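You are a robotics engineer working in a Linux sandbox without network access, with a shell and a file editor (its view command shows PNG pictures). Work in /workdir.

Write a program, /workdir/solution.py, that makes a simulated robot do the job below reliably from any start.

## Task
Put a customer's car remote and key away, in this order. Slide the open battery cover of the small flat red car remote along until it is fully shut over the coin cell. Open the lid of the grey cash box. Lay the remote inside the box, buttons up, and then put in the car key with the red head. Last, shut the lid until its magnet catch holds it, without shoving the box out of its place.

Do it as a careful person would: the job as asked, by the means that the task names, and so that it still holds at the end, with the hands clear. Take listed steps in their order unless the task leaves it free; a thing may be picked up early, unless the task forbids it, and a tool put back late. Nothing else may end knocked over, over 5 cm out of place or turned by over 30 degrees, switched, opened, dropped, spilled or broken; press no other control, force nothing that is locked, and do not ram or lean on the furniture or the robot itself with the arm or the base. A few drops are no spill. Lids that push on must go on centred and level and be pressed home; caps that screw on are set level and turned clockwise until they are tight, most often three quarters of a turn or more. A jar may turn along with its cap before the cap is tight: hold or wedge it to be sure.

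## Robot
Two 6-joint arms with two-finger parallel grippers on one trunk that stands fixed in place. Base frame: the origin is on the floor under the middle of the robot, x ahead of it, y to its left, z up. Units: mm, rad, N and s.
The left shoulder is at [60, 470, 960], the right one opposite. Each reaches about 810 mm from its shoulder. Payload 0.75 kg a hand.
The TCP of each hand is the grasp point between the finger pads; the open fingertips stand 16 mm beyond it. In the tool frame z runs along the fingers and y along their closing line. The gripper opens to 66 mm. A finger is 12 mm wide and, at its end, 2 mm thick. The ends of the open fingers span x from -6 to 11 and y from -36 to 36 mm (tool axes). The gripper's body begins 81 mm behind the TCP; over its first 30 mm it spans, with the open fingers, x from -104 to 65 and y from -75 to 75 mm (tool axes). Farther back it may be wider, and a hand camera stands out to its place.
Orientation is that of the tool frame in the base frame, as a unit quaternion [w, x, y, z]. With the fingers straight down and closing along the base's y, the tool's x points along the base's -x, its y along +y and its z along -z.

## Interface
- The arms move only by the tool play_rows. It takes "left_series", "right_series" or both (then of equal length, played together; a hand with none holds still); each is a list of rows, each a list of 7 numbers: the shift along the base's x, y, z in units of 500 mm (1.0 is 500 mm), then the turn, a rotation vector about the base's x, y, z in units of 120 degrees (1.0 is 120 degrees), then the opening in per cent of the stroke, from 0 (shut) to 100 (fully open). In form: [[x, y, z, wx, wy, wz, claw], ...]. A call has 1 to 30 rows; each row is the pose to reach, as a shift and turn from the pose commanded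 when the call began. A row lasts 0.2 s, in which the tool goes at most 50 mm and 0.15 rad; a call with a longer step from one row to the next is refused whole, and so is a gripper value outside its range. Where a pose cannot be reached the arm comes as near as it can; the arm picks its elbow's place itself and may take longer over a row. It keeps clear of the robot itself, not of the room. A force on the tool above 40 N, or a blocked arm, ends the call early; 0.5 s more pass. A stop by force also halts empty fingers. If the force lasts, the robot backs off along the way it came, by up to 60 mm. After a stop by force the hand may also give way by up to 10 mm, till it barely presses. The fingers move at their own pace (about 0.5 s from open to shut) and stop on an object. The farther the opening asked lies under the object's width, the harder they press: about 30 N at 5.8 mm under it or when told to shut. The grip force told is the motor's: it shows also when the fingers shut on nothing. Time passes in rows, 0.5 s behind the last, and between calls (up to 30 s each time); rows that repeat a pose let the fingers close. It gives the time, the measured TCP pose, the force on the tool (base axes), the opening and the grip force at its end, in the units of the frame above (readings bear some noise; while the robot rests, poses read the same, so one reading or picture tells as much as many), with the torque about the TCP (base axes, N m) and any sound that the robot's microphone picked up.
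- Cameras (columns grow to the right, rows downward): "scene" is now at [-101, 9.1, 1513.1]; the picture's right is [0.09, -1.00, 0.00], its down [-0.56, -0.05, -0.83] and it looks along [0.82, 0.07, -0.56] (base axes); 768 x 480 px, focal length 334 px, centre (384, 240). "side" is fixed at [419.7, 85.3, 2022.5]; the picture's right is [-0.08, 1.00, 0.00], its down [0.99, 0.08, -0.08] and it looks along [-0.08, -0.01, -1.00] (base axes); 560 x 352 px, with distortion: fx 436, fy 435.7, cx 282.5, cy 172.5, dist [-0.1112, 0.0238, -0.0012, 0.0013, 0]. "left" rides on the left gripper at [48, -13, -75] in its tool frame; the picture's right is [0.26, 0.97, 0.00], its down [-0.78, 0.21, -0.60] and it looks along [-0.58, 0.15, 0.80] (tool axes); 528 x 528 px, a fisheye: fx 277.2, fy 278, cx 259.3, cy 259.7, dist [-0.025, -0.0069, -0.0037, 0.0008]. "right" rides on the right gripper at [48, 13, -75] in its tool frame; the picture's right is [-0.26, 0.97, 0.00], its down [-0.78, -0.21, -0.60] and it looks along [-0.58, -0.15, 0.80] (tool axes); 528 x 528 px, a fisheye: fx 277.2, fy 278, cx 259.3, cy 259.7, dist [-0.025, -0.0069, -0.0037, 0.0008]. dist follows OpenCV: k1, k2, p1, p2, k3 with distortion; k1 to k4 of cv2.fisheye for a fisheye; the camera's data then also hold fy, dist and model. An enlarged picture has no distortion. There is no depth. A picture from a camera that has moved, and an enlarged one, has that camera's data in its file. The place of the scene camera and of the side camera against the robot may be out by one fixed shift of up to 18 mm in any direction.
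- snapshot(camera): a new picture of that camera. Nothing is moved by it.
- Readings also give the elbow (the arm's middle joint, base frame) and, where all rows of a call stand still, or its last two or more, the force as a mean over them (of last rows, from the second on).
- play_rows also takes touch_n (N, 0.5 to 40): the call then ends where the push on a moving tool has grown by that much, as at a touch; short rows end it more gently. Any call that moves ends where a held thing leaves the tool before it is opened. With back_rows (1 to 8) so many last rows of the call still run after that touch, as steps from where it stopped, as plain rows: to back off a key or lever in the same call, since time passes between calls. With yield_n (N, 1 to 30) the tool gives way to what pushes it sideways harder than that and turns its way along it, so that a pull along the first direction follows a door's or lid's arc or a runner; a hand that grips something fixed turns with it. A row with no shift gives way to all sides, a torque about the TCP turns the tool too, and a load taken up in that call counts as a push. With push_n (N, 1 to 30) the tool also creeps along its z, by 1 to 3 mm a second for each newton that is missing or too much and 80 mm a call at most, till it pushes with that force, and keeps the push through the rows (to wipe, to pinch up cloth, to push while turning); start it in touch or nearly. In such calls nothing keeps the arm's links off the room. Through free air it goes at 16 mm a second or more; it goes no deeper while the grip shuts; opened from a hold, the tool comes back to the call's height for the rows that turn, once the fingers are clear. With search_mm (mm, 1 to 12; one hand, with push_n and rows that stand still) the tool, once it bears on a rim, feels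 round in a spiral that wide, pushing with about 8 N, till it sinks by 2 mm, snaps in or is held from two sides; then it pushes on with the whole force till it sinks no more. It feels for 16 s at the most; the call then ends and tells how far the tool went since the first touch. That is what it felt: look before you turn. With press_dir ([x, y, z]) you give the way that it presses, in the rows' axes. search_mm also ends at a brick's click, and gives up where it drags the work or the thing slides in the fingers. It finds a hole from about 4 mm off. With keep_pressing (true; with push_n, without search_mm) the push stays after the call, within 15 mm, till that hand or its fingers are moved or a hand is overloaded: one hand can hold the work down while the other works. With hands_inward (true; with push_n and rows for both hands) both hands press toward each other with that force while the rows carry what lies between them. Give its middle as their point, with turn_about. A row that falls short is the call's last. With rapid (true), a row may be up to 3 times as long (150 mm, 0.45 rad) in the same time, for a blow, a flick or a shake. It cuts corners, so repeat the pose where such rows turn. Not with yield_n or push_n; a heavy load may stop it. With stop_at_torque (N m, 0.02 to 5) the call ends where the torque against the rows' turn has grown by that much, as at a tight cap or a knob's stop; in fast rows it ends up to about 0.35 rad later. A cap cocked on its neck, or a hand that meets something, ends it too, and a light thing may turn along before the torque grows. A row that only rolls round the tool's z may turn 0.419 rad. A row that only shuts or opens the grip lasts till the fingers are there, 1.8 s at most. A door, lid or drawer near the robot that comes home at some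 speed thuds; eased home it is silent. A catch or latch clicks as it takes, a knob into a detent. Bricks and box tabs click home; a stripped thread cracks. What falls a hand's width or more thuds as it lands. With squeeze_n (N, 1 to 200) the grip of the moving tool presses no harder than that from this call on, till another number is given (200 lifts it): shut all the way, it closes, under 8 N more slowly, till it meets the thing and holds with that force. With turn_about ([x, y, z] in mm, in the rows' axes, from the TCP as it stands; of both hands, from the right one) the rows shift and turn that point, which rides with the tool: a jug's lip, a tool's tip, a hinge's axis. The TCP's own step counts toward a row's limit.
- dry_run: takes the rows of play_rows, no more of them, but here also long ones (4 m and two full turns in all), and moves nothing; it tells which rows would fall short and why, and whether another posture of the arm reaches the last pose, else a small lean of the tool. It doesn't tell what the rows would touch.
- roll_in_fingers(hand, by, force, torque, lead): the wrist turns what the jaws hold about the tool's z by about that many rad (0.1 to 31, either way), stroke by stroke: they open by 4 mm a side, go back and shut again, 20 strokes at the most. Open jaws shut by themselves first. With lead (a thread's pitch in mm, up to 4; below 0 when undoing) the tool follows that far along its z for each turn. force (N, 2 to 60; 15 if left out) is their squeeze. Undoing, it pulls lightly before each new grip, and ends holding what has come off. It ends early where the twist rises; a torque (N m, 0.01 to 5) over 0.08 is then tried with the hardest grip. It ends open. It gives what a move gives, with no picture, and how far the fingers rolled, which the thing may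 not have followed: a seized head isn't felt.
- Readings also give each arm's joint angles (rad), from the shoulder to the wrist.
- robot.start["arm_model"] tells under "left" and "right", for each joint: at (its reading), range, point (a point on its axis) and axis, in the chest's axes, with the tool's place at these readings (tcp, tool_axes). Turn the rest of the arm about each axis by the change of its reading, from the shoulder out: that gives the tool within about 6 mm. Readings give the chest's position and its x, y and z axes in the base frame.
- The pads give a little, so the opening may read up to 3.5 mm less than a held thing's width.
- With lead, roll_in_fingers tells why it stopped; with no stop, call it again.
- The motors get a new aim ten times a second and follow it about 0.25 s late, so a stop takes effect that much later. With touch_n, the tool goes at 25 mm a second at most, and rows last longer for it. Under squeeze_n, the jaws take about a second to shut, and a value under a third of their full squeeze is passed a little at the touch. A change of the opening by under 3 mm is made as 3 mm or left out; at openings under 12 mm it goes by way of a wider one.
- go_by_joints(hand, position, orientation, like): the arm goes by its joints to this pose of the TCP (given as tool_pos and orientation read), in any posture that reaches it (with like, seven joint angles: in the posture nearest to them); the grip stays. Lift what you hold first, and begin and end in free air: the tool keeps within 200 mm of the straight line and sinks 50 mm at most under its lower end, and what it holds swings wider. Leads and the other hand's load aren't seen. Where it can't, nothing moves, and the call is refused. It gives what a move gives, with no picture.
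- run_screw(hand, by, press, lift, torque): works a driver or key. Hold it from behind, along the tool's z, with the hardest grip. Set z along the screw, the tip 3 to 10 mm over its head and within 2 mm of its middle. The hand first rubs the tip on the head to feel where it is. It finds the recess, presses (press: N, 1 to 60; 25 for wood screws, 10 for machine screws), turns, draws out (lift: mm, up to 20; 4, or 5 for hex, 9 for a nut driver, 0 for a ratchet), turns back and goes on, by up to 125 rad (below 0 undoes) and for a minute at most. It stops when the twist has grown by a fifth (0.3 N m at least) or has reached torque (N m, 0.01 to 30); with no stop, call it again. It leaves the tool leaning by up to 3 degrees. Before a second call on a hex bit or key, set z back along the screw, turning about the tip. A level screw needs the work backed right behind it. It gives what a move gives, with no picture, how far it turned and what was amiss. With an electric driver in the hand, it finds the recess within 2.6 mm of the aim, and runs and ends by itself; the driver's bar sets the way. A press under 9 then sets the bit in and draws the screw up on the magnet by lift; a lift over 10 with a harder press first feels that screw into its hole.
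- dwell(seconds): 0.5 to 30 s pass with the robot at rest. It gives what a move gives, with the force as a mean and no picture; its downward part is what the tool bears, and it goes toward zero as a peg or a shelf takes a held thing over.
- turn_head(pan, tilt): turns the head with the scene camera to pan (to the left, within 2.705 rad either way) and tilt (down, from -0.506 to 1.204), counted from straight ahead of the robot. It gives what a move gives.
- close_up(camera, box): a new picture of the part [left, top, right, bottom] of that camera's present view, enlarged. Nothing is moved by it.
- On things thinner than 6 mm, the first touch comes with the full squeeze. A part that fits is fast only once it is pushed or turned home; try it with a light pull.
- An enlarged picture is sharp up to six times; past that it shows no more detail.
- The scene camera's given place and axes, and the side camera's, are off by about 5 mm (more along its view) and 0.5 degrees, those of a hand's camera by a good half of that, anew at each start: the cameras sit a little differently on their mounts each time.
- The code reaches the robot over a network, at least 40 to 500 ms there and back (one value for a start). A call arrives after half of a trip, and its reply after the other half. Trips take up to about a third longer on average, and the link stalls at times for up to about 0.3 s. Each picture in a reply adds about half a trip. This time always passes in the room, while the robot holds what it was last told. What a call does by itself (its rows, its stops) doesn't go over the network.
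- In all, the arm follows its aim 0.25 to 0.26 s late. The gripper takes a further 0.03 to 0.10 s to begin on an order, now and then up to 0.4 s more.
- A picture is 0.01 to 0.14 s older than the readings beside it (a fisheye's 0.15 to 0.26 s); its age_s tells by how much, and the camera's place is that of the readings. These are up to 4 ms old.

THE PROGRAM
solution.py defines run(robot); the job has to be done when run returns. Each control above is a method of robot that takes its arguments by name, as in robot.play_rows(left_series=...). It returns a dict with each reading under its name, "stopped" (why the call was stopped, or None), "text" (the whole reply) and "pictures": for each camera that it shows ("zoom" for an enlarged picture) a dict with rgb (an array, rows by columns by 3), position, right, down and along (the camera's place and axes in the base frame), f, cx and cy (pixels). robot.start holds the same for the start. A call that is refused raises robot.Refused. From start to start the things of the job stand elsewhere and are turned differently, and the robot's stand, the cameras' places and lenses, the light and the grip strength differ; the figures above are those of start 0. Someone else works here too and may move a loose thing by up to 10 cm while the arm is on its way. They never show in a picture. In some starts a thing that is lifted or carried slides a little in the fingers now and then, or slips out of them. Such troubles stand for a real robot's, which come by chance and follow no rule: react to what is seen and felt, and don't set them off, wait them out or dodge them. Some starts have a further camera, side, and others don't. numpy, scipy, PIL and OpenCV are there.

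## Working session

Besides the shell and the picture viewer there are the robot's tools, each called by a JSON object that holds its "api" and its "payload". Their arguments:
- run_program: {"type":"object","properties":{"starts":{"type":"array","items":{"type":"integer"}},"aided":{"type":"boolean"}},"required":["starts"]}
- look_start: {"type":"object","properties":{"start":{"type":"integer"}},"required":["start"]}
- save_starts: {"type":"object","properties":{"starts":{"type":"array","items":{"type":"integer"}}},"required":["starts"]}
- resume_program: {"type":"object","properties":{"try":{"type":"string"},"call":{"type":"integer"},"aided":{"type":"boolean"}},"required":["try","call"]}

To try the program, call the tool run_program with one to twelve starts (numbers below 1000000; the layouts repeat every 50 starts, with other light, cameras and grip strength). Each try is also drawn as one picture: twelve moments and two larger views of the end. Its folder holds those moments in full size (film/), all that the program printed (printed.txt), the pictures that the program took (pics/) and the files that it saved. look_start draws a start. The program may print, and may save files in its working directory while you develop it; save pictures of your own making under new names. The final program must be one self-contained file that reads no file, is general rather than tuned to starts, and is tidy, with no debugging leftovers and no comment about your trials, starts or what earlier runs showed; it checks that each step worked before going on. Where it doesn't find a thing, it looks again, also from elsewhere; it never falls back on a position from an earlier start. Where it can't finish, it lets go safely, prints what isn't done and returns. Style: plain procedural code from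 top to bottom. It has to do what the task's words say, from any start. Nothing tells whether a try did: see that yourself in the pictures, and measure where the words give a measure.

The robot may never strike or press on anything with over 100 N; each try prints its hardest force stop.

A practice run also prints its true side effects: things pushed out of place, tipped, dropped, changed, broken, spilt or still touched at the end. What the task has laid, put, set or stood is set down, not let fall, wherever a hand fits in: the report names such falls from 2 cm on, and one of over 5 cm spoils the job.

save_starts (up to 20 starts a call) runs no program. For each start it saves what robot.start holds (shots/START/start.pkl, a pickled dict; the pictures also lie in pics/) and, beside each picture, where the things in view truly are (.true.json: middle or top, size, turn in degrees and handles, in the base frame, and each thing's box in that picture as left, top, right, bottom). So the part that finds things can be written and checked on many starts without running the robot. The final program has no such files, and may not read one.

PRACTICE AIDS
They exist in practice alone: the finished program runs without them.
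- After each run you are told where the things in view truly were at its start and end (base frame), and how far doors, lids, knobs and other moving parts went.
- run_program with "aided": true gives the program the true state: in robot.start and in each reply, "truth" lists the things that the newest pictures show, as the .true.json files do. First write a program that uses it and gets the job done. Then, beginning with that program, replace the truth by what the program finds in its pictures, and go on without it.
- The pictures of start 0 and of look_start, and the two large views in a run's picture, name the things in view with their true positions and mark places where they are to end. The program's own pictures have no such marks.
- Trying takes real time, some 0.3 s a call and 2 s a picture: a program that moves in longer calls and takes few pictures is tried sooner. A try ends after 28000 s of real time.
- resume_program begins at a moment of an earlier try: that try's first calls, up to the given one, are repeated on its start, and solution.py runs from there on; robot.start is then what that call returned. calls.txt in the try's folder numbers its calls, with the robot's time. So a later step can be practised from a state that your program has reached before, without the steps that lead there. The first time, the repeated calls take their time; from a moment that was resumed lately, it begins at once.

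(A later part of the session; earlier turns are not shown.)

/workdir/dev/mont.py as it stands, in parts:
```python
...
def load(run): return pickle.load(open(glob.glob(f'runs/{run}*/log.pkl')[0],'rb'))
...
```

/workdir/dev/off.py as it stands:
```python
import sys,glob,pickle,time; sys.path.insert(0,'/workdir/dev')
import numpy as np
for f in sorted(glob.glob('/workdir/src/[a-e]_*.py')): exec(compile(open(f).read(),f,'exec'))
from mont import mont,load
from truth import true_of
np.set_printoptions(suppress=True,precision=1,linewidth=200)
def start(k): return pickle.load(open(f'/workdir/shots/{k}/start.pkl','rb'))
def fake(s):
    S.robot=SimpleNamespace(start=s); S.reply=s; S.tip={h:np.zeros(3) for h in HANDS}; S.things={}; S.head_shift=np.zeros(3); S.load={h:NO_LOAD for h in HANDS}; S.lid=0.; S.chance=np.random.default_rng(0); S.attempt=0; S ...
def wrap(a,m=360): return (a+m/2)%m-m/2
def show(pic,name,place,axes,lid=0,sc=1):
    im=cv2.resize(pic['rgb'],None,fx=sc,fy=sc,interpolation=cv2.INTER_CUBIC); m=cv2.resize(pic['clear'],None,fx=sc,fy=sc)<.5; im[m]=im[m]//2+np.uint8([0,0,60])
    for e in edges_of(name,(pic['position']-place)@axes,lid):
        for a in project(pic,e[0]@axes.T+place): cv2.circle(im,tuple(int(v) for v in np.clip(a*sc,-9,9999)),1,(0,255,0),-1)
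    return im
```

```bash
cd /workdir && cat src/e_3lid.py src/e_4stow.py src/e_5job.py; cat mkdev.sh mkres.sh
```

```text
# ---------------------------------------------------------------- the lid

def under_tab(tab, back, z, angle=0.0):
    """The pose with the lower fingertip at the wall under the tab, or so far back from there."""
    away = -tab.axes[..., 2] * (1, 1, 0) - 0.4 * EY
    return on_lid(vec(0, -BOX_Y + 2, z), angle) + tab.offset + back * away, tab.axes, 60


def tab_ways(hand):
    """The best ways to put a fingertip under either end of the lid's tab, one from each direction."""
    x, yaw, pitch, roll, flip = combinations((-25, 25), np.arange(-70, 71, 10) * DEG, vec(12, 20, 28) * DEG, (0, -0.35), (1, -1))
    axes = about(2, yaw) @ about(0, -pitch) @ about(1, roll * np.sin(yaw)) @ tool_axes(EY, flip[:, None] * UP)
    offset = x[:, None] * EX + 30 * flip[:, None] * axes[..., 1] - np.clip(40 * axes[:, 1:2, 0], -5, 5) * axes[..., 0]
    tabs = SimpleNamespace(axes=axes, offset=offset)
    tips = [under_tab(tabs, *at)[0] for at in ((32, 100), (20, 44), (2, 44), (2, TAB_Z, AJAR))]
    q = joints_at(hand, "box", np.stack(tips, 1), axes[:, None])
    cost = path_cost(hand, q[:, :3], 60, blocks(), touching=96) + strain(q[:, 3]) / 2
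    cost = varied(cost + 0.1 * (roll == 0) + yaw ** 4 + 8 * (pitch - 12 * DEG) + 0.7 * (x * axes[:, 0, 0] < 0))
    best = 12 * np.arange(len(cost) // 12) + cost.reshape(-1, 12).argmin(1)
    return [SimpleNamespace(x=x[i], axes=axes[i], offset=offset[i], q=q[i], cost=cost[i]) for i in best if cost[i] < cost.min() + 8]


def hold_ways(hand):
    """Ways to hold the box down at either end, each with its joint angles and its cost.

    The shut fingers slant toward the wall, rolled so that one corner of their tip can catch in the seam.
    """
    side, lean, flip = combinations((1, -1), np.arange(-40, 41, 10) * DEG, (1, -1))
    out, slant = side[:, None] * EX, 29 * DEG
    along = -np.cos(slant) * (np.cos(lean)[:, None] * UP + np.sin(lean)[:, None] * np.cross(UP, out)) - np.sin(slant) * out
    axes = tool_axes(along, flip[:, None] * np.cross(out, along)) @ about(2, np.where(lean < 0, 12, -12) * DEG)
    point = BOX_X * out - 40 * EY - 5 * flip[:, None] * axes[..., 0]
    q = joints_at(hand, "box", np.stack([point + 135 * UP, point + 10 * out + 68 * UP, point + 50 * UP], 1), axes[:, None])
    cost = varied(path_cost(hand, q, 0, blocks(), touching=96) + 3 * lean ** 2 + 2 * (flip < 0))
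    return [SimpleNamespace(point=point[i], out=out[i], axes=axes[i], q=q[i, 2], cost=cost[i])
            for i in np.flatnonzero(cost < cost.min() + 20)]


def astride(way, angle, width, depth=CAGE_DEPTH, below=0.0):
    """The pose with the fingers astride the lid's side edge, the lower one so far below its skirt."""
    side, flip, radius, yaw_shut, pitch_shut, yaw_open, pitch_open = way
    share = angle / LID_STOP
    yaw, pitch = yaw_shut + (yaw_open - yaw_shut) * share, pitch_shut + (pitch_open - pitch_shut) * share
    along = np.stack([-side * np.cos(yaw) * np.cos(pitch), np.sin(yaw) * np.cos(pitch), -np.sin(pitch)], -1)
    axes = tool_axes(along, np.multiply.outer(flip, UP))
    edge = np.stack([side * BOX_X, HINGE[1] - radius, HINGE[2] - below + 0 * side], -1)
    tip = edge + along * depth / np.abs(along[..., :1]) + np.asarray(flip * width / 2)[..., None] * axes[..., 1]
    return on_lid(tip, angle), about(0, -angle) @ axes, width


def plan_swing(hand, tab=None):
    """The best way to take the lid's side edge between the fingers through its whole swing, and its cost.

    Ways in which the hand's camera faces the hinge see more of the box. Without a hand at the tab
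    it is for shutting, which ends on a finger that slopes down enough to shed the lid.
    """
    yaws, pitches = vec(-30, 0, 30) * DEG, vec(-20, 0, 20) * DEG
    ways = combinations((1, -1), (1, -1), (110, 140), yaws, (vec(5, 25) if tab else vec(28)) * DEG, yaws, pitches)
    poses = [astride(ways, 12 * DEG, STROKE, -50), astride(ways, 12 * DEG, STROKE, 5)]
    poses += [astride(ways, angle * DEG, STROKE) for angle in (20, 40, 60, 80, 105)] + [astride(ways, LID_STOP, STROKE, -50)]
    poses += [(poses[-1][0] + 70 * UP, poses[-1][1])]
    q = joints_at(hand, "box", np.stack([pose[0] for pose in poses], 1), np.stack([pose[1] for pose in poses], 1))
    cost = path_cost(hand, q, STROKE, blocks(without=("box",))) + np.sum(ways[3:] ** 2, 0) + 0.02 * (140 - ways[2])
    cost += 1.5 * (ways[0] * ways[1] < 0)
    if tab:
        cost += crowding(clearance(hand, q[:, :3], STROKE, [], tab.q[3]).min(-1))
    cost = varied(cost)
    return ways[:, np.argmin(cost)], cost.min()


def plan_opening():
    """The cost, the hand that holds the box and then swings the lid, and the ways to hold, lift and swing."""
    plans = []
    for hand in HANDS:
        holds, pairs = hold_ways(hand), []
        q = np.array([hold.q for hold in holds])
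        for tab in tab_ways(OTHER[hand]):
            cost = [hold.cost + 3 * (hold.out[0] * tab.x < 0) for hold in holds]
            cost += sum(crowding(clearance(hand, q, 0, [], other)) for other in tab.q[[0, 1, 3]]) / 2
            pairs.append((tab.cost + cost.min(), holds[np.argmin(cost)], tab))
        for cost, hold, tab in sorted(pairs, key=lambda pair: pair[0])[:3]:
            swing, more = plan_swing(hand, tab)
            plans.append((cost + more, hand, hold, tab, swing))
    return min(plans, key=lambda plan: plan[0])


def better_box_pose():
    """If the hands can't get at the lid, a pose near the box's own place in which they can. Else None."""
    present, attempt, (home, home_axes) = S.things["box"], S.attempt, S.box_home
    S.attempt = 0
    best, least = None, plan_opening()[0] - DETOUR / 2
    for (far, way), yaw in itertools.product(((0, 0), (30, -50), (30, 0), (30, 50)), (0, 12, -12, 24, -24)):
        if best is None and least < DETOUR:
            break
        S.things["box"] = (home - far * about(2, way * DEG)[:, 0], about(2, yaw * DEG) @ home_axes)
        if all(room_for(name, *present_pose(name))[0] > 6 for name in BLOCK):
            cost = plan_opening()[0] + 0.03 * far + 0.03 * abs(yaw)
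            if cost < least:
                best, least = S.things["box"], cost
    S.things["box"], S.attempt = present, attempt
    return best


def hold_box(hand, hold):
    """Slides a fingertip down the lid's wall till it catches in the seam, and presses on the rim there."""
    def pose(out, z):
        return hold.point + out * hold.out + z * UP, hold.axes, 0

    if not arrive(hand, "box", *pose(0, 135)):
        return False
    move(hand, [pose(12, 95)], 12)
    for deeper in (0, 2, 4):
        move(hand, [pose(10, 72)], 12)
        sight(hand, "box")
        move(hand, [pose(-1 - deeper, 67)], 3, -1 * hold.out)
        move(hand, [pose(-4 - deeper, 45)], 2, -2 * hold.out)
        tip = in_frame(hand)[0]
        move(hand, [(tip - 2 * hold.out, hold.axes, 0)], 0.4, -7 * hold.out - HOLD_FORCE * UP)
        if in_frame(hand)[0][2] > tip[2] - 10:
            return True
        shift(hand, 14 * hold.out + 10 * UP, 5)
    return False


def break_catch(hand, tab):
    """Flicks the tab up with a fingertip, so that the magnet lets go before the box can tip, and holds the lid ajar."""
    if not arrive(hand, "box", *under_tab(tab, 32, 100)):
        return False
    for stroke in vec(45, 60, 75, 90) + 4 * S.attempt:
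        move(hand, [under_tab(tab, 20, 44)], 12, NO_FORCE)
        sight(hand, "box")
        move(hand, [under_tab(tab, 10, 40), under_tab(tab, -min(S.attempt, 2), 40)], 4, NO_FORCE)
        if not move(hand, [under_tab(tab, -3, 40 + stroke), under_tab(tab, -2, 88)], 140, NO_FORCE, turn_step=1):
            return False
        if (in_frame(hand)[0] - tab.offset)[2] > TAB_Z + 14:
            return move(hand, [under_tab(tab, -6, TAB_Z, AJAR)], 5, 2 * UP)
        move(hand, [under_tab(tab, 2, 42)], 10, NO_FORCE)
    return False


def seen_ajar(picture):
    """The lid's angle if the picture shows a dark gap under it, else 0."""
    if picture is None:
        return 0.0
    place, axes = picture["pose"]
    side = np.sign((picture["position"] - place) @ axes[:, 0])
    edge = line(vec(side * BOX_X, -70, RIM), vec(side * BOX_X, 0, RIM), 3)[0]
    gap, wall = (place + points @ axes.T for points in (on_lid(edge, 0.5 * picture["lid"]), edge - 14 * UP))
    clear = np.minimum(*(sample(picture, picture["clear"], points) for points in (gap, wall))) > 0.9
    darker = sample(picture, picture["light"], wall) - sample(picture, picture["light"], gap)
    return picture["lid"] if clear.sum() < 3 or np.median(darker[clear]) > 0.07 else 0.0


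def swing_lid(hand, way, start, end):
    """Swings the lid between the fingers, which close in on it while it is upright."""
    widths = ((40 * DEG, 70 * DEG), (STROKE, 48))
    return move(hand, [astride(way, a, np.interp(a, *widths)) for a in np.linspace(start, end, 12)], 8, NO_FORCE)


def open_lid():
    """One hand holds the box down and the other frees the lid; then the first swings it open."""
    survey(("box", "remote", "key"))
    if S.lid:
        return True
    for _ in range(3):
        for name in ("remote", "key"):
            put_within_reach(name, stowing_cost(name))
        pose = better_box_pose()
        if pose is None:
            break
        move_box(*pose)
    _, hand, hold, tab, way = plan_opening()
    lifter, angle = OTHER[hand], 0.0
    if not hold_box(hand, hold):
        return False
    if break_catch(lifter, tab):
        stay(hand, 0, 3)
        shift(hand, 25 * hold.out + 30 * UP, 8)
        S.lid = AJAR
        tip, axes, _ = astride(way, AJAR, STROKE, -50)
        if arrive(hand, "box", tip + 50 * UP, axes, STROKE, AJAR):
            move(hand, [astride(way, AJAR, STROKE, -28, 13)], 12)
            angle = seen_ajar(sight(hand, "box", 0, AJAR))
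    if angle < 12 * DEG:
        if read_tip(lifter)[2] < BENCH + 180:
            shift(lifter, min(0, LID_TOP + 2 - (in_frame(lifter)[0] - tab.offset)[2]) * UP, 4)
        S.lid = 0.0
        return False
    move(hand, [astride(way, angle, STROKE, -10, 13), astride(way, angle, STROKE, below=13)], 5, NO_FORCE)
    move(hand, [astride(way, angle + 5 * DEG, STROKE)], 4, 3 * UP)
    shift(lifter, -60 * tab.axes[:, 2] * (1, 1, 0), 10)
    swing_lid(hand, way, angle + 5 * DEG, 100 * DEG)
    move(hand, [astride(way, LID_STOP, STROKE, below=18)], 5, NO_FORCE)
    move(hand, [astride(way, LID_STOP, STROKE, -50, 18)], 10, NO_FORCE)
    S.lid = LID_STOP
    shift(lifter, 60 * UP, 20)
    survey(("box",))
    return S.lid > 0


def shut_lid():
    """Swings the lid nearly shut on a finger, which stays clear of the rim, and draws that out for the catch to take it."""
    survey(("box",))
    if S.lid:
        (way, _), hand = min(((plan_swing(hand), hand) for hand in HANDS), key=lambda plan: plan[0][1])
        tip, axes, _ = astride(way, LID_STOP, STROKE, -50, 18)
        if not arrive(hand, "box", tip + 70 * UP, axes, STROKE, LID_STOP):
            return False
        move(hand, [(tip, axes, STROKE)], 12)
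        sight(hand, "box", 0, LID_STOP)
        move(hand, [astride(way, LID_STOP, STROKE, -20, 18), astride(way, LID_STOP, STROKE, below=18)], 8)
        out, last = way[0] * EX, AJAR * 140 / way[2]
        swing_lid(hand, way, 98 * DEG, last)
        S.heard = ""
        tip, axes, _ = astride(way, last, STROKE)
        move(hand, [(tip + 25 * out, axes, STROKE), (tip + 90 * out + 20 * UP, axes, STROKE)], 5, UP)
        survey(("box",))
        if S.lid or "click" in S.heard:
            return not S.lid
    pose = present_pose("box")
    plan = cheapest(presses("box"), way_costs("box", presses("box"), *pose, 0.0), *pose)
    pressed = press_on("box", plan, 14)
    let_go()
    return pressed


# ---------------------------------------------------------------- into the box

def poses_in_box(name):
    """Poses of a thing on the box's floor, and the cost of each hand, pose and grip for setting it down."""
    x, y, yaw = combinations(np.arange(-80, 81, 20), np.arange(-40, 41, 20), np.arange(0, 360, 20) * DEG)
    place, axes = S.things["box"]
    places, turns = place + np.column_stack([x, y, FLOOR + 0 * x]) @ axes.T, axes @ about(2, yaw)
    room = room_for(name, places, turns)
    places, turns, room = places[room > 10], turns[room > 10], room[room > 10]
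    cost = way_costs(name, grips(name), places, turns, LID_STOP) + 0.1 * np.maximum(25 - room, 0)[:, None]
    if name == "remote":
        key_places, key_turns, key_cost = poses_in_box("key")
        key_cost = key_cost.min((0, 2))
        points = np.concatenate([footprint("key", key_places, key_turns),
                                 key_places[:, None] + apply(key_turns[:, None], vec((0, 30, 5), (0, -30, 5)))], 1)
        middle, half = BLOCK[name]
        for i, (p, a) in enumerate(zip(places, turns)):
            apart = gap_to(points, [(p + a @ middle, a, half)]).min(1) > 14
            cost[:, i] += np.min(key_cost + 200 * ~apart) - key_cost.min()
    return places, turns, cost


def stowing_cost(name):
    """A function that gives, for any poses of a thing, the cost of bringing it into the open box."""
    setting_down = poses_in_box(name)[2].min(1, keepdims=True)
    return lambda *poses: (way_costs(name, grips(name), *poses, LID_STOP) + setting_down).min((0, 2))


def stow(name):
    survey(("box", name))
    put_within_reach(name, stowing_cost(name))
    places, turns, cost = poses_in_box(name)
    return carry(name, cheapest(grips(name), cost + way_costs(name, grips(name), *present_pose(name), LID_STOP), places, turns))


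# ---------------------------------------------------------------- the job

def set_up(robot):
    S.robot, S.reply, S.things, S.lid, S.heard, S.attempt = robot, robot.start, {}, 0.0, "", 0
    S.head_shift = np.zeros(3)
    S.chance = np.random.default_rng(0)
    S.tip = {hand: np.zeros(3) for hand in HANDS}
    S.command = {hand: (*read_pose(hand), read_width(hand)) for hand in HANDS}
    S.tip = {hand: find_fingertips(hand) for hand in HANDS}
    S.force = {hand: NO_FORCE for hand in HANDS}
    S.load = {hand: NO_LOAD for hand in HANDS}
    S.tilt = {hand: np.eye(3) for hand in HANDS}
    S.frame = {hand: (np.zeros(3), np.eye(3)) for hand in HANDS}
    S.lag = {hand: (np.column_stack([(0, 10, 12, 0, 0, 0), (4, 19, 10, 5, 7, 4)]) / 1000,
                    np.tile(np.diag([6e-3, 4e-3]) ** 2, (6, 1, 1))) for hand in HANDS}
    S.reply = robot.turn_head(pan=0.1, tilt=0.8)


def let_go():
    """Opens the fingers and draws the hands back from whatever they are at."""
    for hand in HANDS:
        S.load[hand] = NO_LOAD
        if read_tip(hand)[2] < BENCH + 230:
            stay(hand, max(S.command[hand][2], min(read_width(hand) + 14, STROKE)), 3)
            along = in_frame(hand)[1][:, 2]
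            shift(hand, -50 * along if along[2] > -0.6 else 70 * UP - 10 * along, 10)


def box_in_place():
    (place, axes), (home, home_axes) = S.things["box"], S.box_home
    return norm(place - home) < 9 and abs(yaw_of(home_axes.T @ axes)) < 4 * DEG


def leave_box_in_place():
    """Slides the shut box back if it has shifted."""
    survey(("box",))
    if not box_in_place():
        move_box(*S.box_home)
    return box_in_place()


STEPS = (("shutting the battery cover", shut_cover), ("opening the box", open_lid),
         ("laying the remote in the box", lambda: stow("remote")), ("putting the key in the box", lambda: stow("key")),
         ("shutting the box", shut_lid), ("leaving the box in its place", leave_box_in_place))


def run(robot):
    set_up(robot)
    for number, (_, step) in enumerate(STEPS):
        try:
            if number == 0:
                align_head_camera()
            for S.attempt in range(5):
                if step():
                    break
                let_go()
            else:
                raise Stuck("five attempts failed")
        except (Stuck, robot.Refused) as trouble:
            print(f"Not done: {', '.join(what for what, _ in STEPS[number:])} ({trouble}).")
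            break
    for hand in HANDS:
        go_home(hand)
#!/bin/sh
cat src/[a-e]_*.py > solution.py; echo "ONLY = ($1,)" >> solution.py; cat dev/harness.py >> solution.py; python3 -m py_compile solution.py
#!/bin/sh
# mkres.sh steps run call
sh mkdev.sh $1; python3 -c "
import pickle;print('resumed(%r, %d)'%(pickle.load(open('runs/$2/ckpt.pkl','rb'))[$3],$3))" >> solution.py
```

```bash
cd /workdir && cat dev/harness.py dev/trace.py dev/shove.py dev/vs.py; ls dev; ls runs | tail -30
```

```text
# ================================================================ dev harness
import pickle, traceback
np.set_printoptions(suppress=True, precision=1, linewidth=200)
DEV = SimpleNamespace(log=[], pics=[], T={}, short=[], peak=0, n=0, ckpt={}, quiet=False)
def note(*a, short=False):
    t = f"{S.reply.get('clock', 0):5.0f} " + " ".join(str(x) for x in a); DEV.log.append(t)
    if short: DEV.short.append(t.strip())
class Spy:
    def __init__(self, robot): self.r, self.start, self.Refused = robot, robot.start, robot.Refused; self.take(robot.start)
    def take(self, r):
        for t in r.get('truth', []): DEV.T.setdefault(t['name'], {}).update(t)
    def __getattr__(self, name):
        def call(**kw):
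            r = getattr(self.r, name)(**kw); self.take(r); DEV.n += 1
            if r.get('stopped'): note('STOP', r['stopped'][:90], short=True)
            for k in r:
                if 'out of reach' in k or 'clear of' in k: note('SHORT', k[:5], r[k][:90], short=True)
            if r.get('heard'): note('HEARD', r['heard'], short=True)
            return r
        return call
def true_state():
    T = DEV.T
    if 'cash box lid' not in T: return ''
    g = lambda n, k: T.get(n, {}).get(k)
    return f"lid {g('cash box lid','now')} piv {g('cash box lid','pivot')} cov {g('red car remote battery cover','now')} rem {g('red car remote','centre')} key {g('car key','centre')}"
def keep(tag, picture, hand=None, **more):
    DEV.pics.append((tag, {k: v for k, v in picture.items() if k not in ('red', 'is_red', 'light', 'warm', 'clear')},
                     dict({k: v for k, v in S.reply.items() if k != 'pictures'}, T=pickle.loads(pickle.dumps(DEV.T)), tip=S.tip, hand=hand, lid=S.lid,
                          frame=S.frame.get(hand), tilt=S.tilt.get(hand), things=dict(S.things), **more)))
def wrapped(name, after):
    f = globals()[name]
    def g(*a, **k):
        r = f(*a, **k); after(r, *a, **k); return r
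    g.__name__ = name; globals()[name] = g
def hand_txt(h): return f"{h[0]} at {in_frame(h)[0]} w{read_width(h):.1f} g{S.reply[h+'_grip_force']:.0f} F{np.round(vec(*S.reply[h+'_contact_force'])@S.frame[h][1]).astype(int)}"
wrapped('move', lambda r, h, goals, *a, **k: note(' move', hand_txt(h), 'e', in_frame(h)[0] - goals[-1][0]))
wrapped('stay', lambda r, h, *a, **k: note(' stay', hand_txt(h)))
wrapped('travel', lambda r, h, goal, *w: note(' travel', h[0], 'e', read_tip(h) - pose_at(h, goal)[0], 'q', np.round(goal, 2).tolist()))
wrapped('fit', lambda r, *a, **k: setattr(DEV, 'q', r[2]))
wrapped('snapshot', lambda r, cam: setattr(DEV, 'pic', r))
def after_sight(r, h, name, within=0, lid=0.0):
    keep(f"{len(DEV.pics)}_{name}", DEV.pic, h, name=name, seen_lid=lid)
    note(f'sight#{len(DEV.pics)-1}', name, 'ok' if r is not None else 'NONE', f"q{DEV.pic.get('quality', 0):.2f} lid{DEV.pic.get('lid', 0) / DEG:.0f}", 'd', S.frame[h][0] - S.things.get(name, S.frame[h])[0], 'tilt', rotvec_of(S.tilt[h]) / DEG, 'tip', in_frame(h)[0], short=r is None)
wrapped('sight', after_sight)
def after_survey(r, names):
    keep(f"{len(DEV.pics)}_scene", S.view)
    DEV.ckpt[DEV.n] = pickle.dumps({k: v for k, v in vars(S).items() if k not in ('robot', 'reply', 'view', 'cover_gap')})
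    note(f'survey#{len(DEV.pics)-1} @{DEV.n}', {n[0]: [*np.round(S.things[n][0][:2]).astype(int).tolist(), round(yaw_of(S.things[n][1]) / DEG)] for n in names}, 'lid', round(S.lid / DEG), '|', true_state())
wrapped('survey', after_survey)
def peek(tag):
    keep(f"{len(DEV.pics)}_{tag}", S.robot.snapshot(camera='scene')['pictures']['scene']); return true_state()
for n in ('drag', 'carry'): wrapped(n, lambda r, name, plan, n=n: note(n, name, plan.hand[0], f'c{plan.cost:.0f}', r, short=True))
for n in ('hold_box', 'break_catch'): wrapped(n, lambda r, h, p, n=n: note(n, h[0], r, DEV.flicks, peek(n).split(' piv')[0], short=True))
DEV.flicks = 0
wrapped('move', lambda r, h, goals, step, *a, **k: setattr(DEV, 'flicks', DEV.flicks + (step > 100)))
wrapped('plan_opening', lambda r: DEV.quiet or note('plan', round(r[0], 1), r[1], 'hold', r[2].point, r[2].axes[:, 2] * 10, 'tab', r[3].x, r[3].axes[:, 2] * 10, 'way', r[4][:3], r[4][3:] / DEG))
_bbp = better_box_pose
def better_box_pose():
    DEV.quiet = True; r = _bbp(); DEV.quiet = False; return r
def after_cover(r, close, *pose):
    keep(f"{len(DEV.pics)}_zoom", close, pose=pose); note('cover', round(r, 1), DEV.T.get('red car remote battery cover', {}).get('now'), short=True)
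wrapped('cover_gap', after_cover)
wrapped('seen_ajar', lambda r, p: note('ajar', round(r / DEG), peek('ajar').split(' piv')[0], short=True))
wrapped('move_box', lambda r, p, a: note('move_box off', (S.things['box'][0] - p)[:2], round(yaw_of(a.T @ S.things['box'][1]) / DEG, 1), short=True))
def timed(what, step):
    def g():
        r = step(); b = DEV.T['cash box']; note('==', what.split()[0][:4] + '-' + what.split()[2][:3], r, f"[{b['centre'][0]:.0f} {b['centre'][1]:.0f} {b['yaw']:.0f}]", short=True); return r
    return what, g
STEPS = [timed(*s) for i, s in enumerate(STEPS) if i in ONLY]
real_run = run
def resumed(state, n):
    global set_up, align_head_camera
    def set_up(robot):
        vars(S).update(pickle.loads(state)); S.robot, S.reply, S.attempt = robot, robot.start, 0; DEV.n = n
    align_head_camera = lambda: None
def box_truth():
    b = DEV.T.get('cash box', {}); l = DEV.T.get('cash box lid', {})
    return f"box {b.get('centre')} lid {l.get('now')} piv {l.get('pivot')} axis {l.get('axis')}"
def watch(hand, tag):
    for h in (hand, OTHER[hand]): keep(f"{len(DEV.pics)}_{tag}", S.robot.snapshot(camera=h)['pictures'][h], h)
    peek(tag); note(f'  watch#{len(DEV.pics)-3}', tag, box_truth(), '|', hand_txt(OTHER[hand]))
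def run(robot):
    try: real_run(Spy(robot))
    except Exception: DEV.short.append(traceback.format_exc()[-600:])
    open('log.txt', 'w').write("\n".join(DEV.log) + "\n"); pickle.dump(DEV.pics, open('log.pkl', 'wb')); pickle.dump(DEV.ckpt, open('ckpt.pkl', 'wb'))
    print("; ".join(DEV.short))

def box_now():
    l = DEV.T['cash box lid']; ex = -vec(*l['axis']); ey = np.cross(UP, ex); return vec(*l['pivot']) - 86.5 * ey, np.column_stack([ex, ey])
def traced(r, h, *a, **k):
    for cam in ('scene', h): keep(f"{len(DEV.pics)}_t", S.robot.snapshot(camera=cam)['pictures'][cam], None if cam == 'scene' else h)
    c, ax = box_now(); DEV.c0 = getattr(DEV, 'c0', c)
    note(f'    trace#{len(DEV.pics)-2}', (c - DEV.c0) @ ax, 'yaw', round(np.degrees(np.arctan2(ax[1, 0], ax[0, 0])), 1), 'lid', DEV.T['cash box lid']['now'])
for n in ('move', 'stay', 'travel'): wrapped(n, traced)
import pickle,sys,glob,numpy as np
for run in sys.argv[1:]:
  for f in sorted(glob.glob(f'/workdir/runs/{run}/log.pkl')):
    L=pickle.load(open(f,'rb')); out=[]; p0=None; last=None
    for tag,p,r in L:
        l=r['T'].get('cash box lid')
        if not l: continue
        ex=-np.array(l['axis']); ey=np.cross([0,0,1],ex); c=np.array(l['pivot'])-86.5*ey
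        if p0 is None: p0,a0,last=c,np.column_stack([ex,ey]),np.zeros(2)
        d=(c-p0)@a0
        if np.linalg.norm(d-last)>3: out.append(f"{tag}@{r['clock']:.0f}:({d[0]:.0f},{d[1]:.0f})"); last=d
    print(f.split('/')[-2],' '.join(out))
exec(open('/workdir/dev/off.py').read())
def runlog(run): return pickle.load(open(glob.glob(f'/workdir/runs/{run}/log.pkl')[0],'rb'))
def restore(entry):
    tag,p,r=entry; fake(r); S.tip=r['tip']; S.things=r['things']; S.lid=r['lid']; return prepared(p,r['hand'] or 'scene'),r
def true_box(r):
    l=r['T']['cash box lid']; ex=-vec(*l['axis']); ex=unit(ex*(1,1,0)); ey=np.cross(UP,ex); H=vec(*l['pivot'])
    return vec(*(H-86.5*ey)[:2],BENCH),np.column_stack([ex,ey,UP]),l['now']*DEG
if __name__=='__main__':
    ims=[]
    for a in sys.argv[2:]:
        run,ks=a.split(':'); L=runlog(run)
        for k in ks.split(','):
            p,r=restore(L[int(k)]); h=r['hand']
            if h and 'name' in r:
                tip=read_tip(h); pl,ax=r['frame']; t=r['tilt']; im=show(p,r['name'],tip+t@(pl-tip),t@ax,r['seen_lid'])
            else: im=p['rgb'].copy()
            cv2.putText(im,L[int(k)][0],(5,25),0,0.9,(255,255,0),2); ims.append(im)
    mont(ims,min(len(ims),4),int(sys.argv[1]))
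base.py
e1.py
e10.py
e11.py
e12.py
e13.py
e14.py
e15.py
e16.py
e17.py
e2.py
e3.py
e4.py
e5.py
e6.py
e7.py
e8.py
e9.py
exp.py
fit.py
hand.py
harness.py
kin.py
lib.py
mont.py
mot.py
off.py
p1.py
p2.py
p3.py
p4.py
p5.py
rect.py
replay.py
rs.py
see.py
shove.py
sr.py
sub.py
t1.py
t10.py
t11.py
t12.py
t13.py
t14.py
t15.py
t16.py
t17.py
t18.py
t19.py
t2.py
t20.py
t21.py
t22.py
t23.py
t24.py
t25.py
t26.py
t27.py
t3.py
t4.py
t5.py
t6.py
t7.py
t8.py
t9.py
trace.py
truth.py
vs.py
w.py
x1.py
x2.py
x3.py
x4.py
x5.py
x6.py
x7.py
x8.py
046_start1
046_start10
046_start12
047_start12
048_start12
049_start12
050_start12
051_start12
052_start52
052_start53
052_start58
052_start59
052_start61
052_start62
052_start64
052_start65
053_start50
053_start54
053_start55
053_start56
053_start57
053_start63
053_start68
053_start69
053_start70
053_start71
053_start73
053_start76
054_start69
055_start69
```

```bash
cd /workdir && cat dev/off.py dev/replay.py dev/sr.py dev/sub.py dev/w.py; grep -h "ajar" runs/05[23]*/log.txt | head -60
```

```text
import sys,glob,pickle,time; sys.path.insert(0,'/workdir/dev')
import numpy as np
for f in sorted(glob.glob('/workdir/src/[a-e]_*.py')): exec(compile(open(f).read(),f,'exec'))
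from mont import mont,load
from truth import true_of
np.set_printoptions(suppress=True,precision=1,linewidth=200)
def start(k): return pickle.load(open(f'/workdir/shots/{k}/start.pkl','rb'))
def fake(s):
    S.robot=SimpleNamespace(start=s); S.reply=s; S.tip={h:np.zeros(3) for h in HANDS}; S.things={}; S.head_shift=np.zeros(3); S.load={h:NO_LOAD for h in HANDS}; S.lid=0.; S.chance=np.random.default_rng(0); S.attempt=0; S.tilt={h:np.eye(3) for h in HANDS}
def wrap(a,m=360): return (a+m/2)%m-m/2
def show(pic,name,place,axes,lid=0,sc=1):
    im=cv2.resize(pic['rgb'],None,fx=sc,fy=sc,interpolation=cv2.INTER_CUBIC); m=cv2.resize(pic['clear'],None,fx=sc,fy=sc)<.5; im[m]=im[m]//2+np.uint8([0,0,60])
    for e in edges_of(name,(pic['position']-place)@axes,lid):
        for a in project(pic,e[0]@axes.T+place): cv2.circle(im,tuple(int(v) for v in np.clip(a*sc,-9,9999)),1,(0,255,0),-1)
    return im
exec(open('/workdir/dev/vs.py').read().split("if __name__")[0])
# replay.py out runs... : replays all box sights of runs, chained; saves overlays
from multiprocessing import Pool
def job(f):
    L=pickle.load(open(f,'rb')); lines=open(f.replace('.pkl','.txt')).read().split('\n'); state={}; out=[]
    for k,e in enumerate(L):
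        if e[2].get('name')!='box': continue
        p,r=restore(e); h=r['hand']; i=[j for j,l in enumerate(lines) if f'sight#{k} ' in l][0]
        first='travel' in lines[i-1]
        if first: state[h]=(r['things']['box'],np.eye(3))
        if h not in state: continue
        S.frame={h:state[h][0]}; S.tilt[h]=state[h][1]
        globals()['snapshot']=lambda c:p
        t=time.time(); res=sight(h,'box',(50 if k<3 else 30) if first else 0,r['seen_lid']); t=time.time()-t
        state[h]=(S.frame[h],S.tilt[h]); tip=read_tip(h)
        new=in_frame(h)[0]; old=(tip-r['frame'][0])@r['frame'][1]
        im=show(p,'box',tip+S.tilt[h]@(S.frame[h][0]-tip),S.tilt[h]@S.frame[h][1],p.get('lid',0) if r['seen_lid'] else 0)
        name=f.split('/')[-2].split('start')[1]+f':{k}'
        cv2.putText(im,name+' q%.2f'%p.get('quality',0),(5,25),0,0.9,(255,255,0),2)
        out.append((name,e[1].get('quality',0),p.get('quality',0),new-old,rotvec_of(r['tilt'])/DEG,rotvec_of(S.tilt[h])/DEG,r['seen_lid']/DEG,t,first,im))
    return out
if __name__=='__main__':
    fs=[f for a in sys.argv[2:] for f in sorted(glob.glob(f'/workdir/runs/{a}/log.pkl'))]
    R=sum(Pool(2).map(job,fs,1),[]); pickle.dump(R,open(sys.argv[1],'wb'))
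    for r in R:
        if norm(r[3])>4 or r[2]<0.6: print(r[0],'A' if r[8] else ' ','q%.2f>%.2f'%r[1:3],r[3],r[4][:2],r[5][:2],'lid%.0f'%r[6])
    print(len(R),'mean t',np.mean([r[7] for r in R]),'q',np.percentile([r[2] for r in R],[5,25,50,75])*100)
exec(open('/workdir/dev/off.py').read())
R={r[0]:r for r in pickle.load(open(sys.argv[1],'rb'))}
mont([R[k][-1] for k in sys.argv[3:]],min(4,len(sys.argv)-3),int(sys.argv[2]))
def sub(f,a,b):
    f='/workdir/'+f; s=open(f).read(); assert s.count(a)==1,(f,a,s.count(a)); open(f,'w').write(s.replace(a,b))
exec(open('/workdir/dev/off.py').read())
# w.py size run:k,k  -> hand pictures cropped / scene pictures cropped round the box
ims=[]
for a in sys.argv[2:]:
    run,ks=a.split(':'); L=pickle.load(open(f'/workdir/runs/{run}/log.pkl','rb'))
    for k in ks.split(','):
        tag,p,r=L[int(k)]; im=p['rgb'].copy()
        if im.shape[1]==768:
            u=project(p,vec(*r['T']['cash box']['centre'])+30*UP).astype(int); im=im[max(u[1]-100,0):u[1]+100,u[0]-100:u[0]+100]
        im=cv2.resize(im,(528,528),interpolation=cv2.INTER_CUBIC); cv2.putText(im,tag,(5,25),0,0.9,(255,255,0),2); ims.append(im)
mont(ims,min(len(ims),4),int(sys.argv[1]))
  182 ajar 0 lid -0.0
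  285 ajar 14 lid 17.4
  120 ajar 16 lid 16.3
  108 ajar 17 lid 17.3
  129 ajar 17 lid 17.6
  122 ajar 17 lid 17.4
  127 ajar 17 lid 17.5
  170 ajar 18 lid 16.8
  154 ajar 0 lid -0.0
  240 ajar 13 lid 14.1
  244 ajar 23 lid 23.2
  146 ajar 20 lid 20.9
  295 ajar 18 lid 18.4
  196 ajar 20 lid 20.6
  158 ajar 0 lid 22.7
  261 ajar 0 lid -0.0
  362 ajar 0 lid 24.2
  552 ajar 21 lid 22.3
  315 ajar 17 lid 17.4
  305 ajar 17 lid 17.5
  217 ajar 0 lid -0.0
  363 ajar 21 lid 20.6
  150 ajar 22 lid 21.9
  196 ajar 22 lid 22.3
  187 ajar 19 lid 19.3
  131 ajar 0 lid 23.3
  226 ajar 0 lid 21.8
  321 ajar 22 lid 23.1
```

```bash
cd /workdir && sed -n '/== open/,$p' runs/053_start55/log.txt | cut -c1-210 | head -50
```

```text
  332 == open-box True [444 10 164]
  332 survey#35 @140 {'b': [444, 14, 164], 'r': [357, 254, 88]} lid 105 | lid 105.0 piv [420.0, -73.0, 935.0] cov 0.0 rem [354.0, 246.0, 886.0] key [510.0, 230.0, 883.0]
  344  travel l e [-2.4  1.4 -5.2] q [-0.48, 0.64, 1.1, -0.23, 1.87, -0.47]
  344 sight#36 remote ok q1.00 lid0 d [-4.  -7.   9.1] tilt [-1.9  1.9  0. ] tip [  8.6 -15.9  84.2]
  347  move l at [ 0.6 -2.8 39. ] w62.7 g0 F[ 0 -2  7] e [ 0.6 -0.1  0.5]
  347 sight#37 remote ok q0.99 lid0 d [-3.5 -6.8  9.9] tilt [-2.1  2.2  0. ] tip [ 0.5 -2.3 38.2]
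  350  move l at [-0.6  4.9 13.2] w62.7 g0 F[ 0 -1  6] e [-0.6  0.6 -0.3]
  352  move l at [-0.3  4.3  4. ] w62.9 g0 F[ -4 -12  22] e [-0.3 -0.   4.5]
  353  stay l at [-0.5  4.4  4.2] w62.9 g0 F[0 0 3]
  356  stay l at [-0.4  4.1  4.2] w39.3 g33 F[1 0 3]
  359  move l at [ -0.8 -11.6  77.3] w39.0 g32 F[ -2  -1 -10] e [-0.8 -0.3 -4.2]
  365  travel l e [ 0.5 -0.8 -3.6] q [-0.71, 0.74, 0.98, -0.5, 1.23, -1.87]
  365 sight#38 box ok q0.84 lid105 d [  8.3 -24.   26.5] tilt [6.2 8.7 0. ] tip [ 50.7 -36.5  55.4]
  371  move l at [41.2  0.8 20.7] w39.0 g33 F[-3  1  5] e [ 1.2 -0.7 -0.8]
  373  move l at [41.   1.9 -0.4] w39.0 g33 F[-3 -1  9] e [ 1.  -2.4 -3.9]
  375  move l at [40.6  3.5 -3.2] w39.0 g33 F[-7  2  9] e [ 0.6 -0.8  1.3]
  377  stay l at [41.2  2.6 -4.2] w54.3 g0 F[ 6 -3 -1]
  380  move l at [ 41.1 -11.   57.1] w54.3 g0 F[-4  3 -7] e [-0.1  0.5 -8.7]
  380 sight#39 remote NONE q0.31 lid0 d [0. 0. 0.] tilt [6.2 8.7 0. ] tip [  1.1 -11.   53.1]
  380 carry remote l c1 False
  380 == layi-rem False [429 -35 176]
  382  stay l at [  1.3 -11.3  55.7] w66.0 g0 F[ 20 -12  -6]
  385  move l at [ 13.2 -21.6  90.6] w66.0 g0 F[-6  5  0] e [ 12.1  -5.5 -43.9]
  391  travel l e [-2.9 -2.4  2.4] q [0.0, -0.14, 1.39, 0.0, 1.89, 0.0]
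  391 survey#40 @163 {'b': [433, -30, 176], 'r': [417, 2, 169]} lid 105 | lid 105.0 piv [423.0, -120.0, 935.0] cov 0.0 rem [412.0, -3.0, 890.0] key [510.0, 230.0, 883.0]
  400  travel l e [-0.9  2.5 -7.2] q [-0.83, 0.96, 0.48, -0.21, 1.55, -2.22]
  400 sight#41 remote ok q0.96 lid0 d [-7.9 -1.2 10.3] tilt [-4.3  1.6  0. ] tip [ -6.1 -10.1  79.8]
  403  move l at [ 1.5  0.4 27.6] w61.9 g0 F[-24  17   1] e [ 1.5 -0.8 -9.7]
  403 sight#42 remote ok q0.98 lid0 d [-6.9 -4.2 12.3] tilt [-3.9  1.4  0. ] tip [ 3.1 -2.3 25.5]
  405  move l at [ 2.1  6.5 12.9] w61.9 g0 F[-2 -1  6] e [2.1 1.7 0.6]
  408  move l at [1.4 5.3 3.2] w62.7 g3 F[ 5 -5 13] e [1.4 0.5 4.9]
  409  stay l at [1.6 5.6 3.4] w62.1 g0 F[-12   9   4]
  412  stay l at [2.2 5.4 3.1] w39.3 g33 F[10 -7  0]
  415  move l at [-1.  -2.7 75.5] w39.3 g32 F[-1  3 -8] e [-1.   0.6 -4.8]
  418  travel l e [ 0.5  0.1 -4.2] q [-0.94, 0.89, 0.64, -0.09, 1.36, -2.79]
  418 sight#43 box ok q0.67 lid105 d [-7.9 -6.5  6.6] tilt [-0.2  1.1  0. ] tip [33.3 -9.6 73.4]
  424  move l at [40.4  3.8 20. ] w39.3 g33 F[-2  2  6] e [ 1.6  0.6 -0.3]
  426  move l at [38.7  4.1  6.7] w39.0 g32 F[-2  2 16] e [ 0.4 -0.4  4.4]
  428  stay l at [38.6  2.7  7.7] w54.1 g0 F[ 6 -8 -2]
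  431  move l at [40.3 -2.5 77. ] w54.1 g0 F[-1  1 -8] e [-0.7  1.6 -0.6]
  431 sight#44 remote ok q0.98 lid0 d [0. 0. 0.] tilt [-1.1  0.8  0. ] tip [-3.3 -1.  72.9]
  431 carry remote l c7 True
  431 == layi-rem True [429 -35 176]
  438  travel l e [-8.4 -0.5 10.5] q [0.0, -0.14, 1.39, 0.0, 1.89, 0.0]
  438 survey#45 @183 {'b': [432, -31, 176], 'k': [506, 214, 88]} lid 105 | lid 105.0 piv [423.0, -121.0, 934.0] cov 0.0 rem [385.0, -33.0, 890.0] key [510.0, 230.0, 883.0]
  446  travel l e [ 1.3 -0.5 -1.4] q [-0.22, 0.61, 1.2, -0.68, 1.27, -1.56]
  446 sight#46 key ok q1.00 lid0 d [  1.2 -10.2  15.7] tilt [ 3.1 -0.8  0. ] tip [28.9  0.6 82. ]
  448  move l at [ 7.1  1.9 37.5] w48.1 g0 F[ 1 -3  6] e [ 2.5  1.9 -1.5]
  448 sight#47 key ok q1.00 lid0 d [ 2.2 -7.5 13.6] tilt [ 4.1 -0.2  0. ] tip [ 4.3  2.8 39.6]
  451  move l at [-5.  -0.1 13.8] w48.1 g0 F[3 5 4] e [-1.  -0.1 -0.2]
```

```bash
cd /workdir && sed -n '/hold_box/,/== open/p' runs/053_start55/log.txt | cut -c1-190 | tail -28; OMP_NUM_THREADS=1 python3 dev/vs.py 440 053_start55:35,38,39,43
```

```text
  259 hold_box r True 0 lid -0.0
  264  travel l e [ 1.7 -0.5 -5.5] q [-0.25, 0.69, 1.37, -1.37, 1.51, 0.49]
  264 sight#28 box ok q0.88 lid0 d [15.2  3.8  7.6] tilt [-2.4 -0.7  0. ] tip [  35.3 -112.2  116.2]
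  268  move l at [  28.6 -102.9   68.7] w59.5 g0 F[14 -1  4] e [ 3.6  0.5 -4.6]
  268 sight#29 box ok q0.64 lid0 d [18.6  3.9  5.4] tilt [-4.  -1.1  0. ] tip [  28.6 -102.8   71. ]
  273  move l at [ 28.5 -76.5  63.9] w59.5 g0 F[14 -2  4] e [ 3.5 -0.7 -5.4]
  275  move l at [ 28.5 -74.6 104.2] w60.1 g1 F[ -3   0 -11] e [  3.5  -1.6 -13.2]
  278  move l at [ 25.6 -59.  134.3] w59.8 g1 F[ -2  -3 -11] e [ 0.6 -2.3 -8.6]
  278 break_catch l True 1 lid 16.1
  280  stay r at [106.1 -22.2   1.2] w0.0 g24 F[-1 11 -4]
  282  move r at [132.1 -19.9  23.7] w0.0 g24 F[ -2   2 -10] e [ 0.9  2.4 -7.5]
  290  travel r e [-3.3  3.2  1.4] q [1.61, 0.9, 1.07, -1.68, 1.51, -2.42]
  290 sight#31 box ok q0.76 lid18 d [ 25.  -42.  -12.7] tilt [-0.6  3.   0. ] tip [213.7  -8.  182.9]
  295  move r at [155.2   0.8 111.8] w66.0 g0 F[ 3 -3  4] e [ 4.3 -0.9  3.4]
  295 sight#32 box ok q0.79 lid18 d [ 23.6 -44.5 -11.8] tilt [-0.5  3.   0. ] tip [154.8   0.5 111. ]
  295 ajar 18 lid 18.4
  302  move r at [ 95.2 -26.2 108.6] w65.8 g0 F[ 0 21  4] e [ 4.4  1.2 -1.4]
  305  move r at [ 92.3 -17.3 131.4] w66.0 g0 F[  3 -24 -10] e [ 1.4 -1.4 -0. ]
  307  move l at [  28.7 -114.1  134.8] w59.5 g0 F[-18   2  -4] e [ 2.9  0.6 -8.4]
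  313  move r at [ 91.9 128.8 161.8] w46.8 g0 F[  3 -20  -5] e [-1.  -0.4  2.9]
  314  move r at [ 92.2 129.3 157.5] w65.8 g0 F[0 1 3] e [-0.8 -0.1  1.1]
  317  move r at [173.  129.4 157.4] w65.8 g0 F[-9 18  2] e [-2. -0.  1.]
  319  move l at [  30.4 -114.6  187.2] w59.5 g0 F[-2  1 -8] e [ 0.6  0.1 -9.6]
  324  travel l e [-2.7 -0.4  1.3] q [0.0, -0.14, 1.39, 0.0, 1.89, 0.0]
  332  travel r e [-3.1 -5.5  0.5] q [0.0, -0.14, 1.39, 0.0, 1.89, 0.0]
  332 survey#34 @137 {'b': [444, 14, 164]} lid 105 | lid 105.0 piv [420.0, -73.0, 935.0] cov 0.0 rem [354.0, 246.0, 886.0] key [510.0, 230.0, 883.0]
  332 == open-box True [444 10 164]
```

View /workdir/v/m.png

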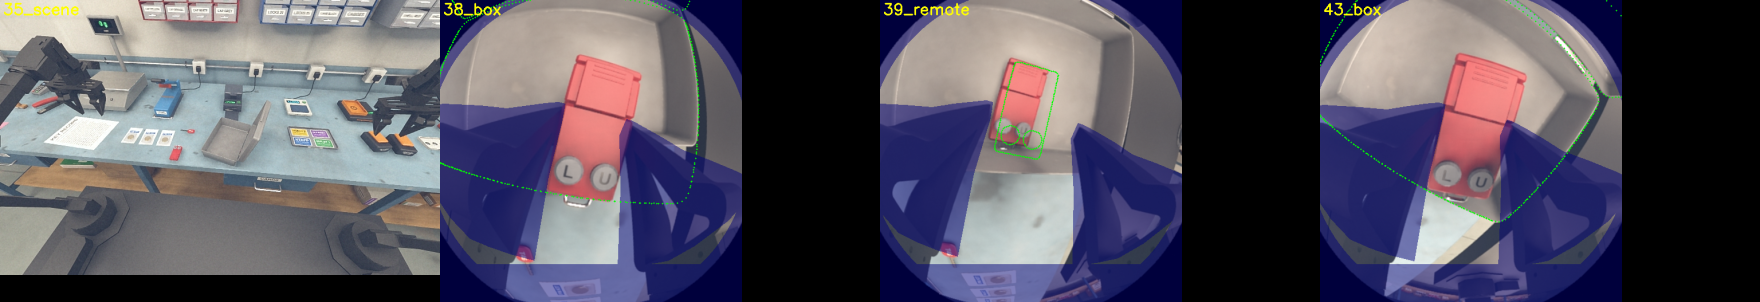

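```bash
cd /workdir && python3 dev/shove.py '053*' '052*'; python3 - <<'E'
import pickle
L=pickle.load(open('runs/053_start55/log.pkl','rb'))
for k in range(34,45):
    t,p,r=L[k]; T=r['T']; print(t,r['clock'],T['cash box']['centre'],T['cash box']['yaw'],T['cash box lid']['pivot'],T['red car remote']['centre'])
E
cat runs/053_start55/calls.txt | sed -n '140,165p' | cut -c1-220
```

```text
053_start50 24_box@203:(5,-0) 25_hold_box@212:(12,-0) 28_break_catch@230:(15,4) 32_scene@282:(14,8)
053_start54 16_hold_box@113:(4,-1) 19_break_catch@132:(8,7) 23_scene@184:(7,11) 41_scene@369:(-12,11) 45_scene@402:(1,-4)
053_start55 24_scene@232:(-4,-9) 27_hold_box@259:(-13,-10) 30_break_catch@278:(-24,-2) 34_scene@332:(-30,1) 38_box@365:(-47,44) 53_scene@535:(-36,54) 57_scene@585:(-0,-1)
053_start56 19_hold_box@135:(5,1) 23_box@171:(8,2) 25_box@191:(9,5) 46_scene@438:(-0,1)
053_start57 17_hold_box@116:(-10,-1) 19_box@134:(-13,-0) 20_break_catch@143:(-13,7) 24_scene@190:(-13,17) 27_hold_box@218:(-21,16) 30_break_catch@244:(-24,35) 37_hold_box@319:(-32,36) 40_break_catch@346:(-36,40) 44_scene@394:(-34,54) 47_hold_box@421:(-41,54) 50_break_catch@448:(-43,69) 51_box@458:(-42,73) 55_hold_box@512:(-50,73) 58_break_catch@538:(-52,76) 62_scene@600:(-51,80) 83_scene@846:(-46,61) 87_scene@893:(-41,56) 91_scene@934:(-5,-11) 95_scene@976:(5,-1)
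053_start63 27_scene@256:(8,6) 30_hold_box@284:(0,4) 33_break_catch@301:(-6,6) 37_scene@352:(-7,12) 47_key@451:(-4,13) 51_scene@506:(-2,10) 55_scene@551:(5,-0)
053_start68 20_hold_box@152:(3,1) 23_box@172:(6,7) 24_break_catch@179:(5,19) 25_scene@201:(47,-5) 28_scene@249:(2,30) 31_hold_box@271:(7,32) 34_break_catch@292:(10,37) 35_box@301:(9,40) 38_scene@343:(9,45) 48_key@427:(7,42) 52_scene@474:(64,40) 56_scene@508:(1,-0)
053_start69 19_scene@132:(-3,32) 25_hold_box@189:(3,35) 28_break_catch@203:(4,40) 35_hold_box@262:(13,48) 40_scene@312:(27,47) 43_hold_box@333:(32,54) 47_box@359:(32,57) 50_scene@396:(27,60) 55_remote@437:(30,58) 60_key@474:(27,56) 64_scene@522:(126,40) 68_scene@570:(-0,-4)
053_start70 16_hold_box@106:(11,0) 19_break_catch@129:(13,6) 23_scene@195:(10,10) 37_scene@346:(17,10) 41_scene@378:(0,-6)
053_start71 17_remote@89:(-11,13) 26_hold_box@162:(1,15) 30_box@192:(3,18) 33_scene@236:(-4,20) 47_scene@393:(-9,19) 51_scene@428:(9,-4) 55_scene@460:(-0,1)
053_start73 16_scene@122:(-23,20) 19_hold_box@142:(-29,24) 22_box@164:(-32,28) 24_box@183:(-30,34) 27_scene@228:(-27,37) 45_key@418:(-27,40) 49_scene@471:(-52,42) 53_scene@508:(4,3)
053_start76 16_hold_box@93:(-6,0) 19_break_catch@117:(-7,4) 23_scene@162:(-7,15) 26_hold_box@187:(-13,15) 29_break_catch@212:(-16,19) 33_scene@257:(-15,28) 36_hold_box@282:(-20,28) 39_break_catch@306:(-21,35) 53_key@469:(-18,37) 57_scene@512:(-2,30) 61_scene@547:(-3,0)
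052_start52 20_hold_box@148:(-6,-0) 23_break_catch@169:(-7,13) 30_hold_box@249:(-15,14) 34_box@281:(-17,16) 51_scene@466:(-14,19) 55_scene@514:(4,-6)
052_start53 16_hold_box@88:(15,1) 20_box@116:(17,4) 28_remote@201:(14,6) 41_scene@333:(4,-3)
052_start58 16_hold_box@82:(6,-2) 23_scene@140:(7,4)
052_start59 16_hold_box@98:(4,0) 23_scene@166:(4,6) 37_scene@311:(130,-35) 41_scene@366:(0,-4)
052_start61 16_hold_box@93:(6,-0) 19_break_catch@108:(9,0) 23_scene@159:(28,7) 37_scene@298:(21,5) 41_scene@339:(0,5)
052_start62 16_hold_box@89:(4,0) 24_scene@165:(4,5) 38_scene@310:(-9,1) 42_scene@339:(3,-1)
052_start64 20_hold_box@141:(5,-0) 23_break_catch@157:(8,1) 27_scene@203:(6,5) 45_scene@385:(2,6)
052_start65 20_hold_box@123:(-4,-0) 30_hold_box@208:(-10,-0) 33_break_catch@228:(-12,3) 42_remote@324:(-12,6) 47_key@383:(-9,7) 55_scene@460:(-0,3)
34_scene 332.4 [444.0, 10.0, 907.0] 164.0 [420.0, -73.0, 935.0] [354.0, 246.0, 886.0]
35_scene 332.4 [444.0, 10.0, 907.0] 164.0 [420.0, -73.0, 935.0] [354.0, 246.0, 886.0]
36_remote 344.0 [444.0, 10.0, 907.0] 164.0 [420.0, -73.0, 935.0] [354.0, 246.0, 886.0]
37_remote 346.9 [444.0, 10.0, 907.0] 164.0 [420.0, -73.0, 935.0] [354.0, 246.0, 886.0]
38_box 364.7 [429.0, -35.0, 907.0] 176.0 [423.0, -120.0, 935.0] [411.0, 38.0, 954.0]
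39_remote 379.7 [429.0, -35.0, 907.0] 176.0 [423.0, -120.0, 935.0] [412.0, -3.0, 890.0]
40_scene 390.9 [429.0, -35.0, 907.0] 176.0 [423.0, -120.0, 935.0] [412.0, -3.0, 890.0]
41_remote 400.4 [429.0, -35.0, 907.0] 176.0 [423.0, -120.0, 935.0] [412.0, -3.0, 890.0]
42_remote 403.1 [429.0, -35.0, 907.0] 176.0 [423.0, -120.0, 935.0] [412.0, -3.0, 890.0]
43_box 417.9 [429.0, -35.0, 907.0] 176.0 [423.0, -121.0, 935.0] [392.0, -19.0, 957.0]
44_remote 430.9 [429.0, -35.0, 906.0] 176.0 [423.0, -121.0, 934.0] [385.0, -33.0, 890.0]
140 336.3 s close_up
141 344.0 s play_rows
142 344.4 s snapshot
143 346.9 s play_rows
144 347.4 s snapshot
145 349.6 s play_rows
146 351.7 s play_rows
147 353.2 s play_rows
148 356.5 s play_rows
149 359.4 s play_rows
150 364.7 s play_rows
151 365.1 s snapshot
152 371.0 s play_rows
153 373.3 s play_rows
154 374.8 s play_rows
155 377.0 s play_rows
156 379.7 s play_rows
157 380.1 s snapshot
158 382.4 s play_rows
159 385.2 s play_rows
160 390.9 s play_rows
161 391.4 s snapshot
162 392.1 s close_up
163 393.4 s close_up
164 400.4 s play_rows
165 400.8 s snapshot
```

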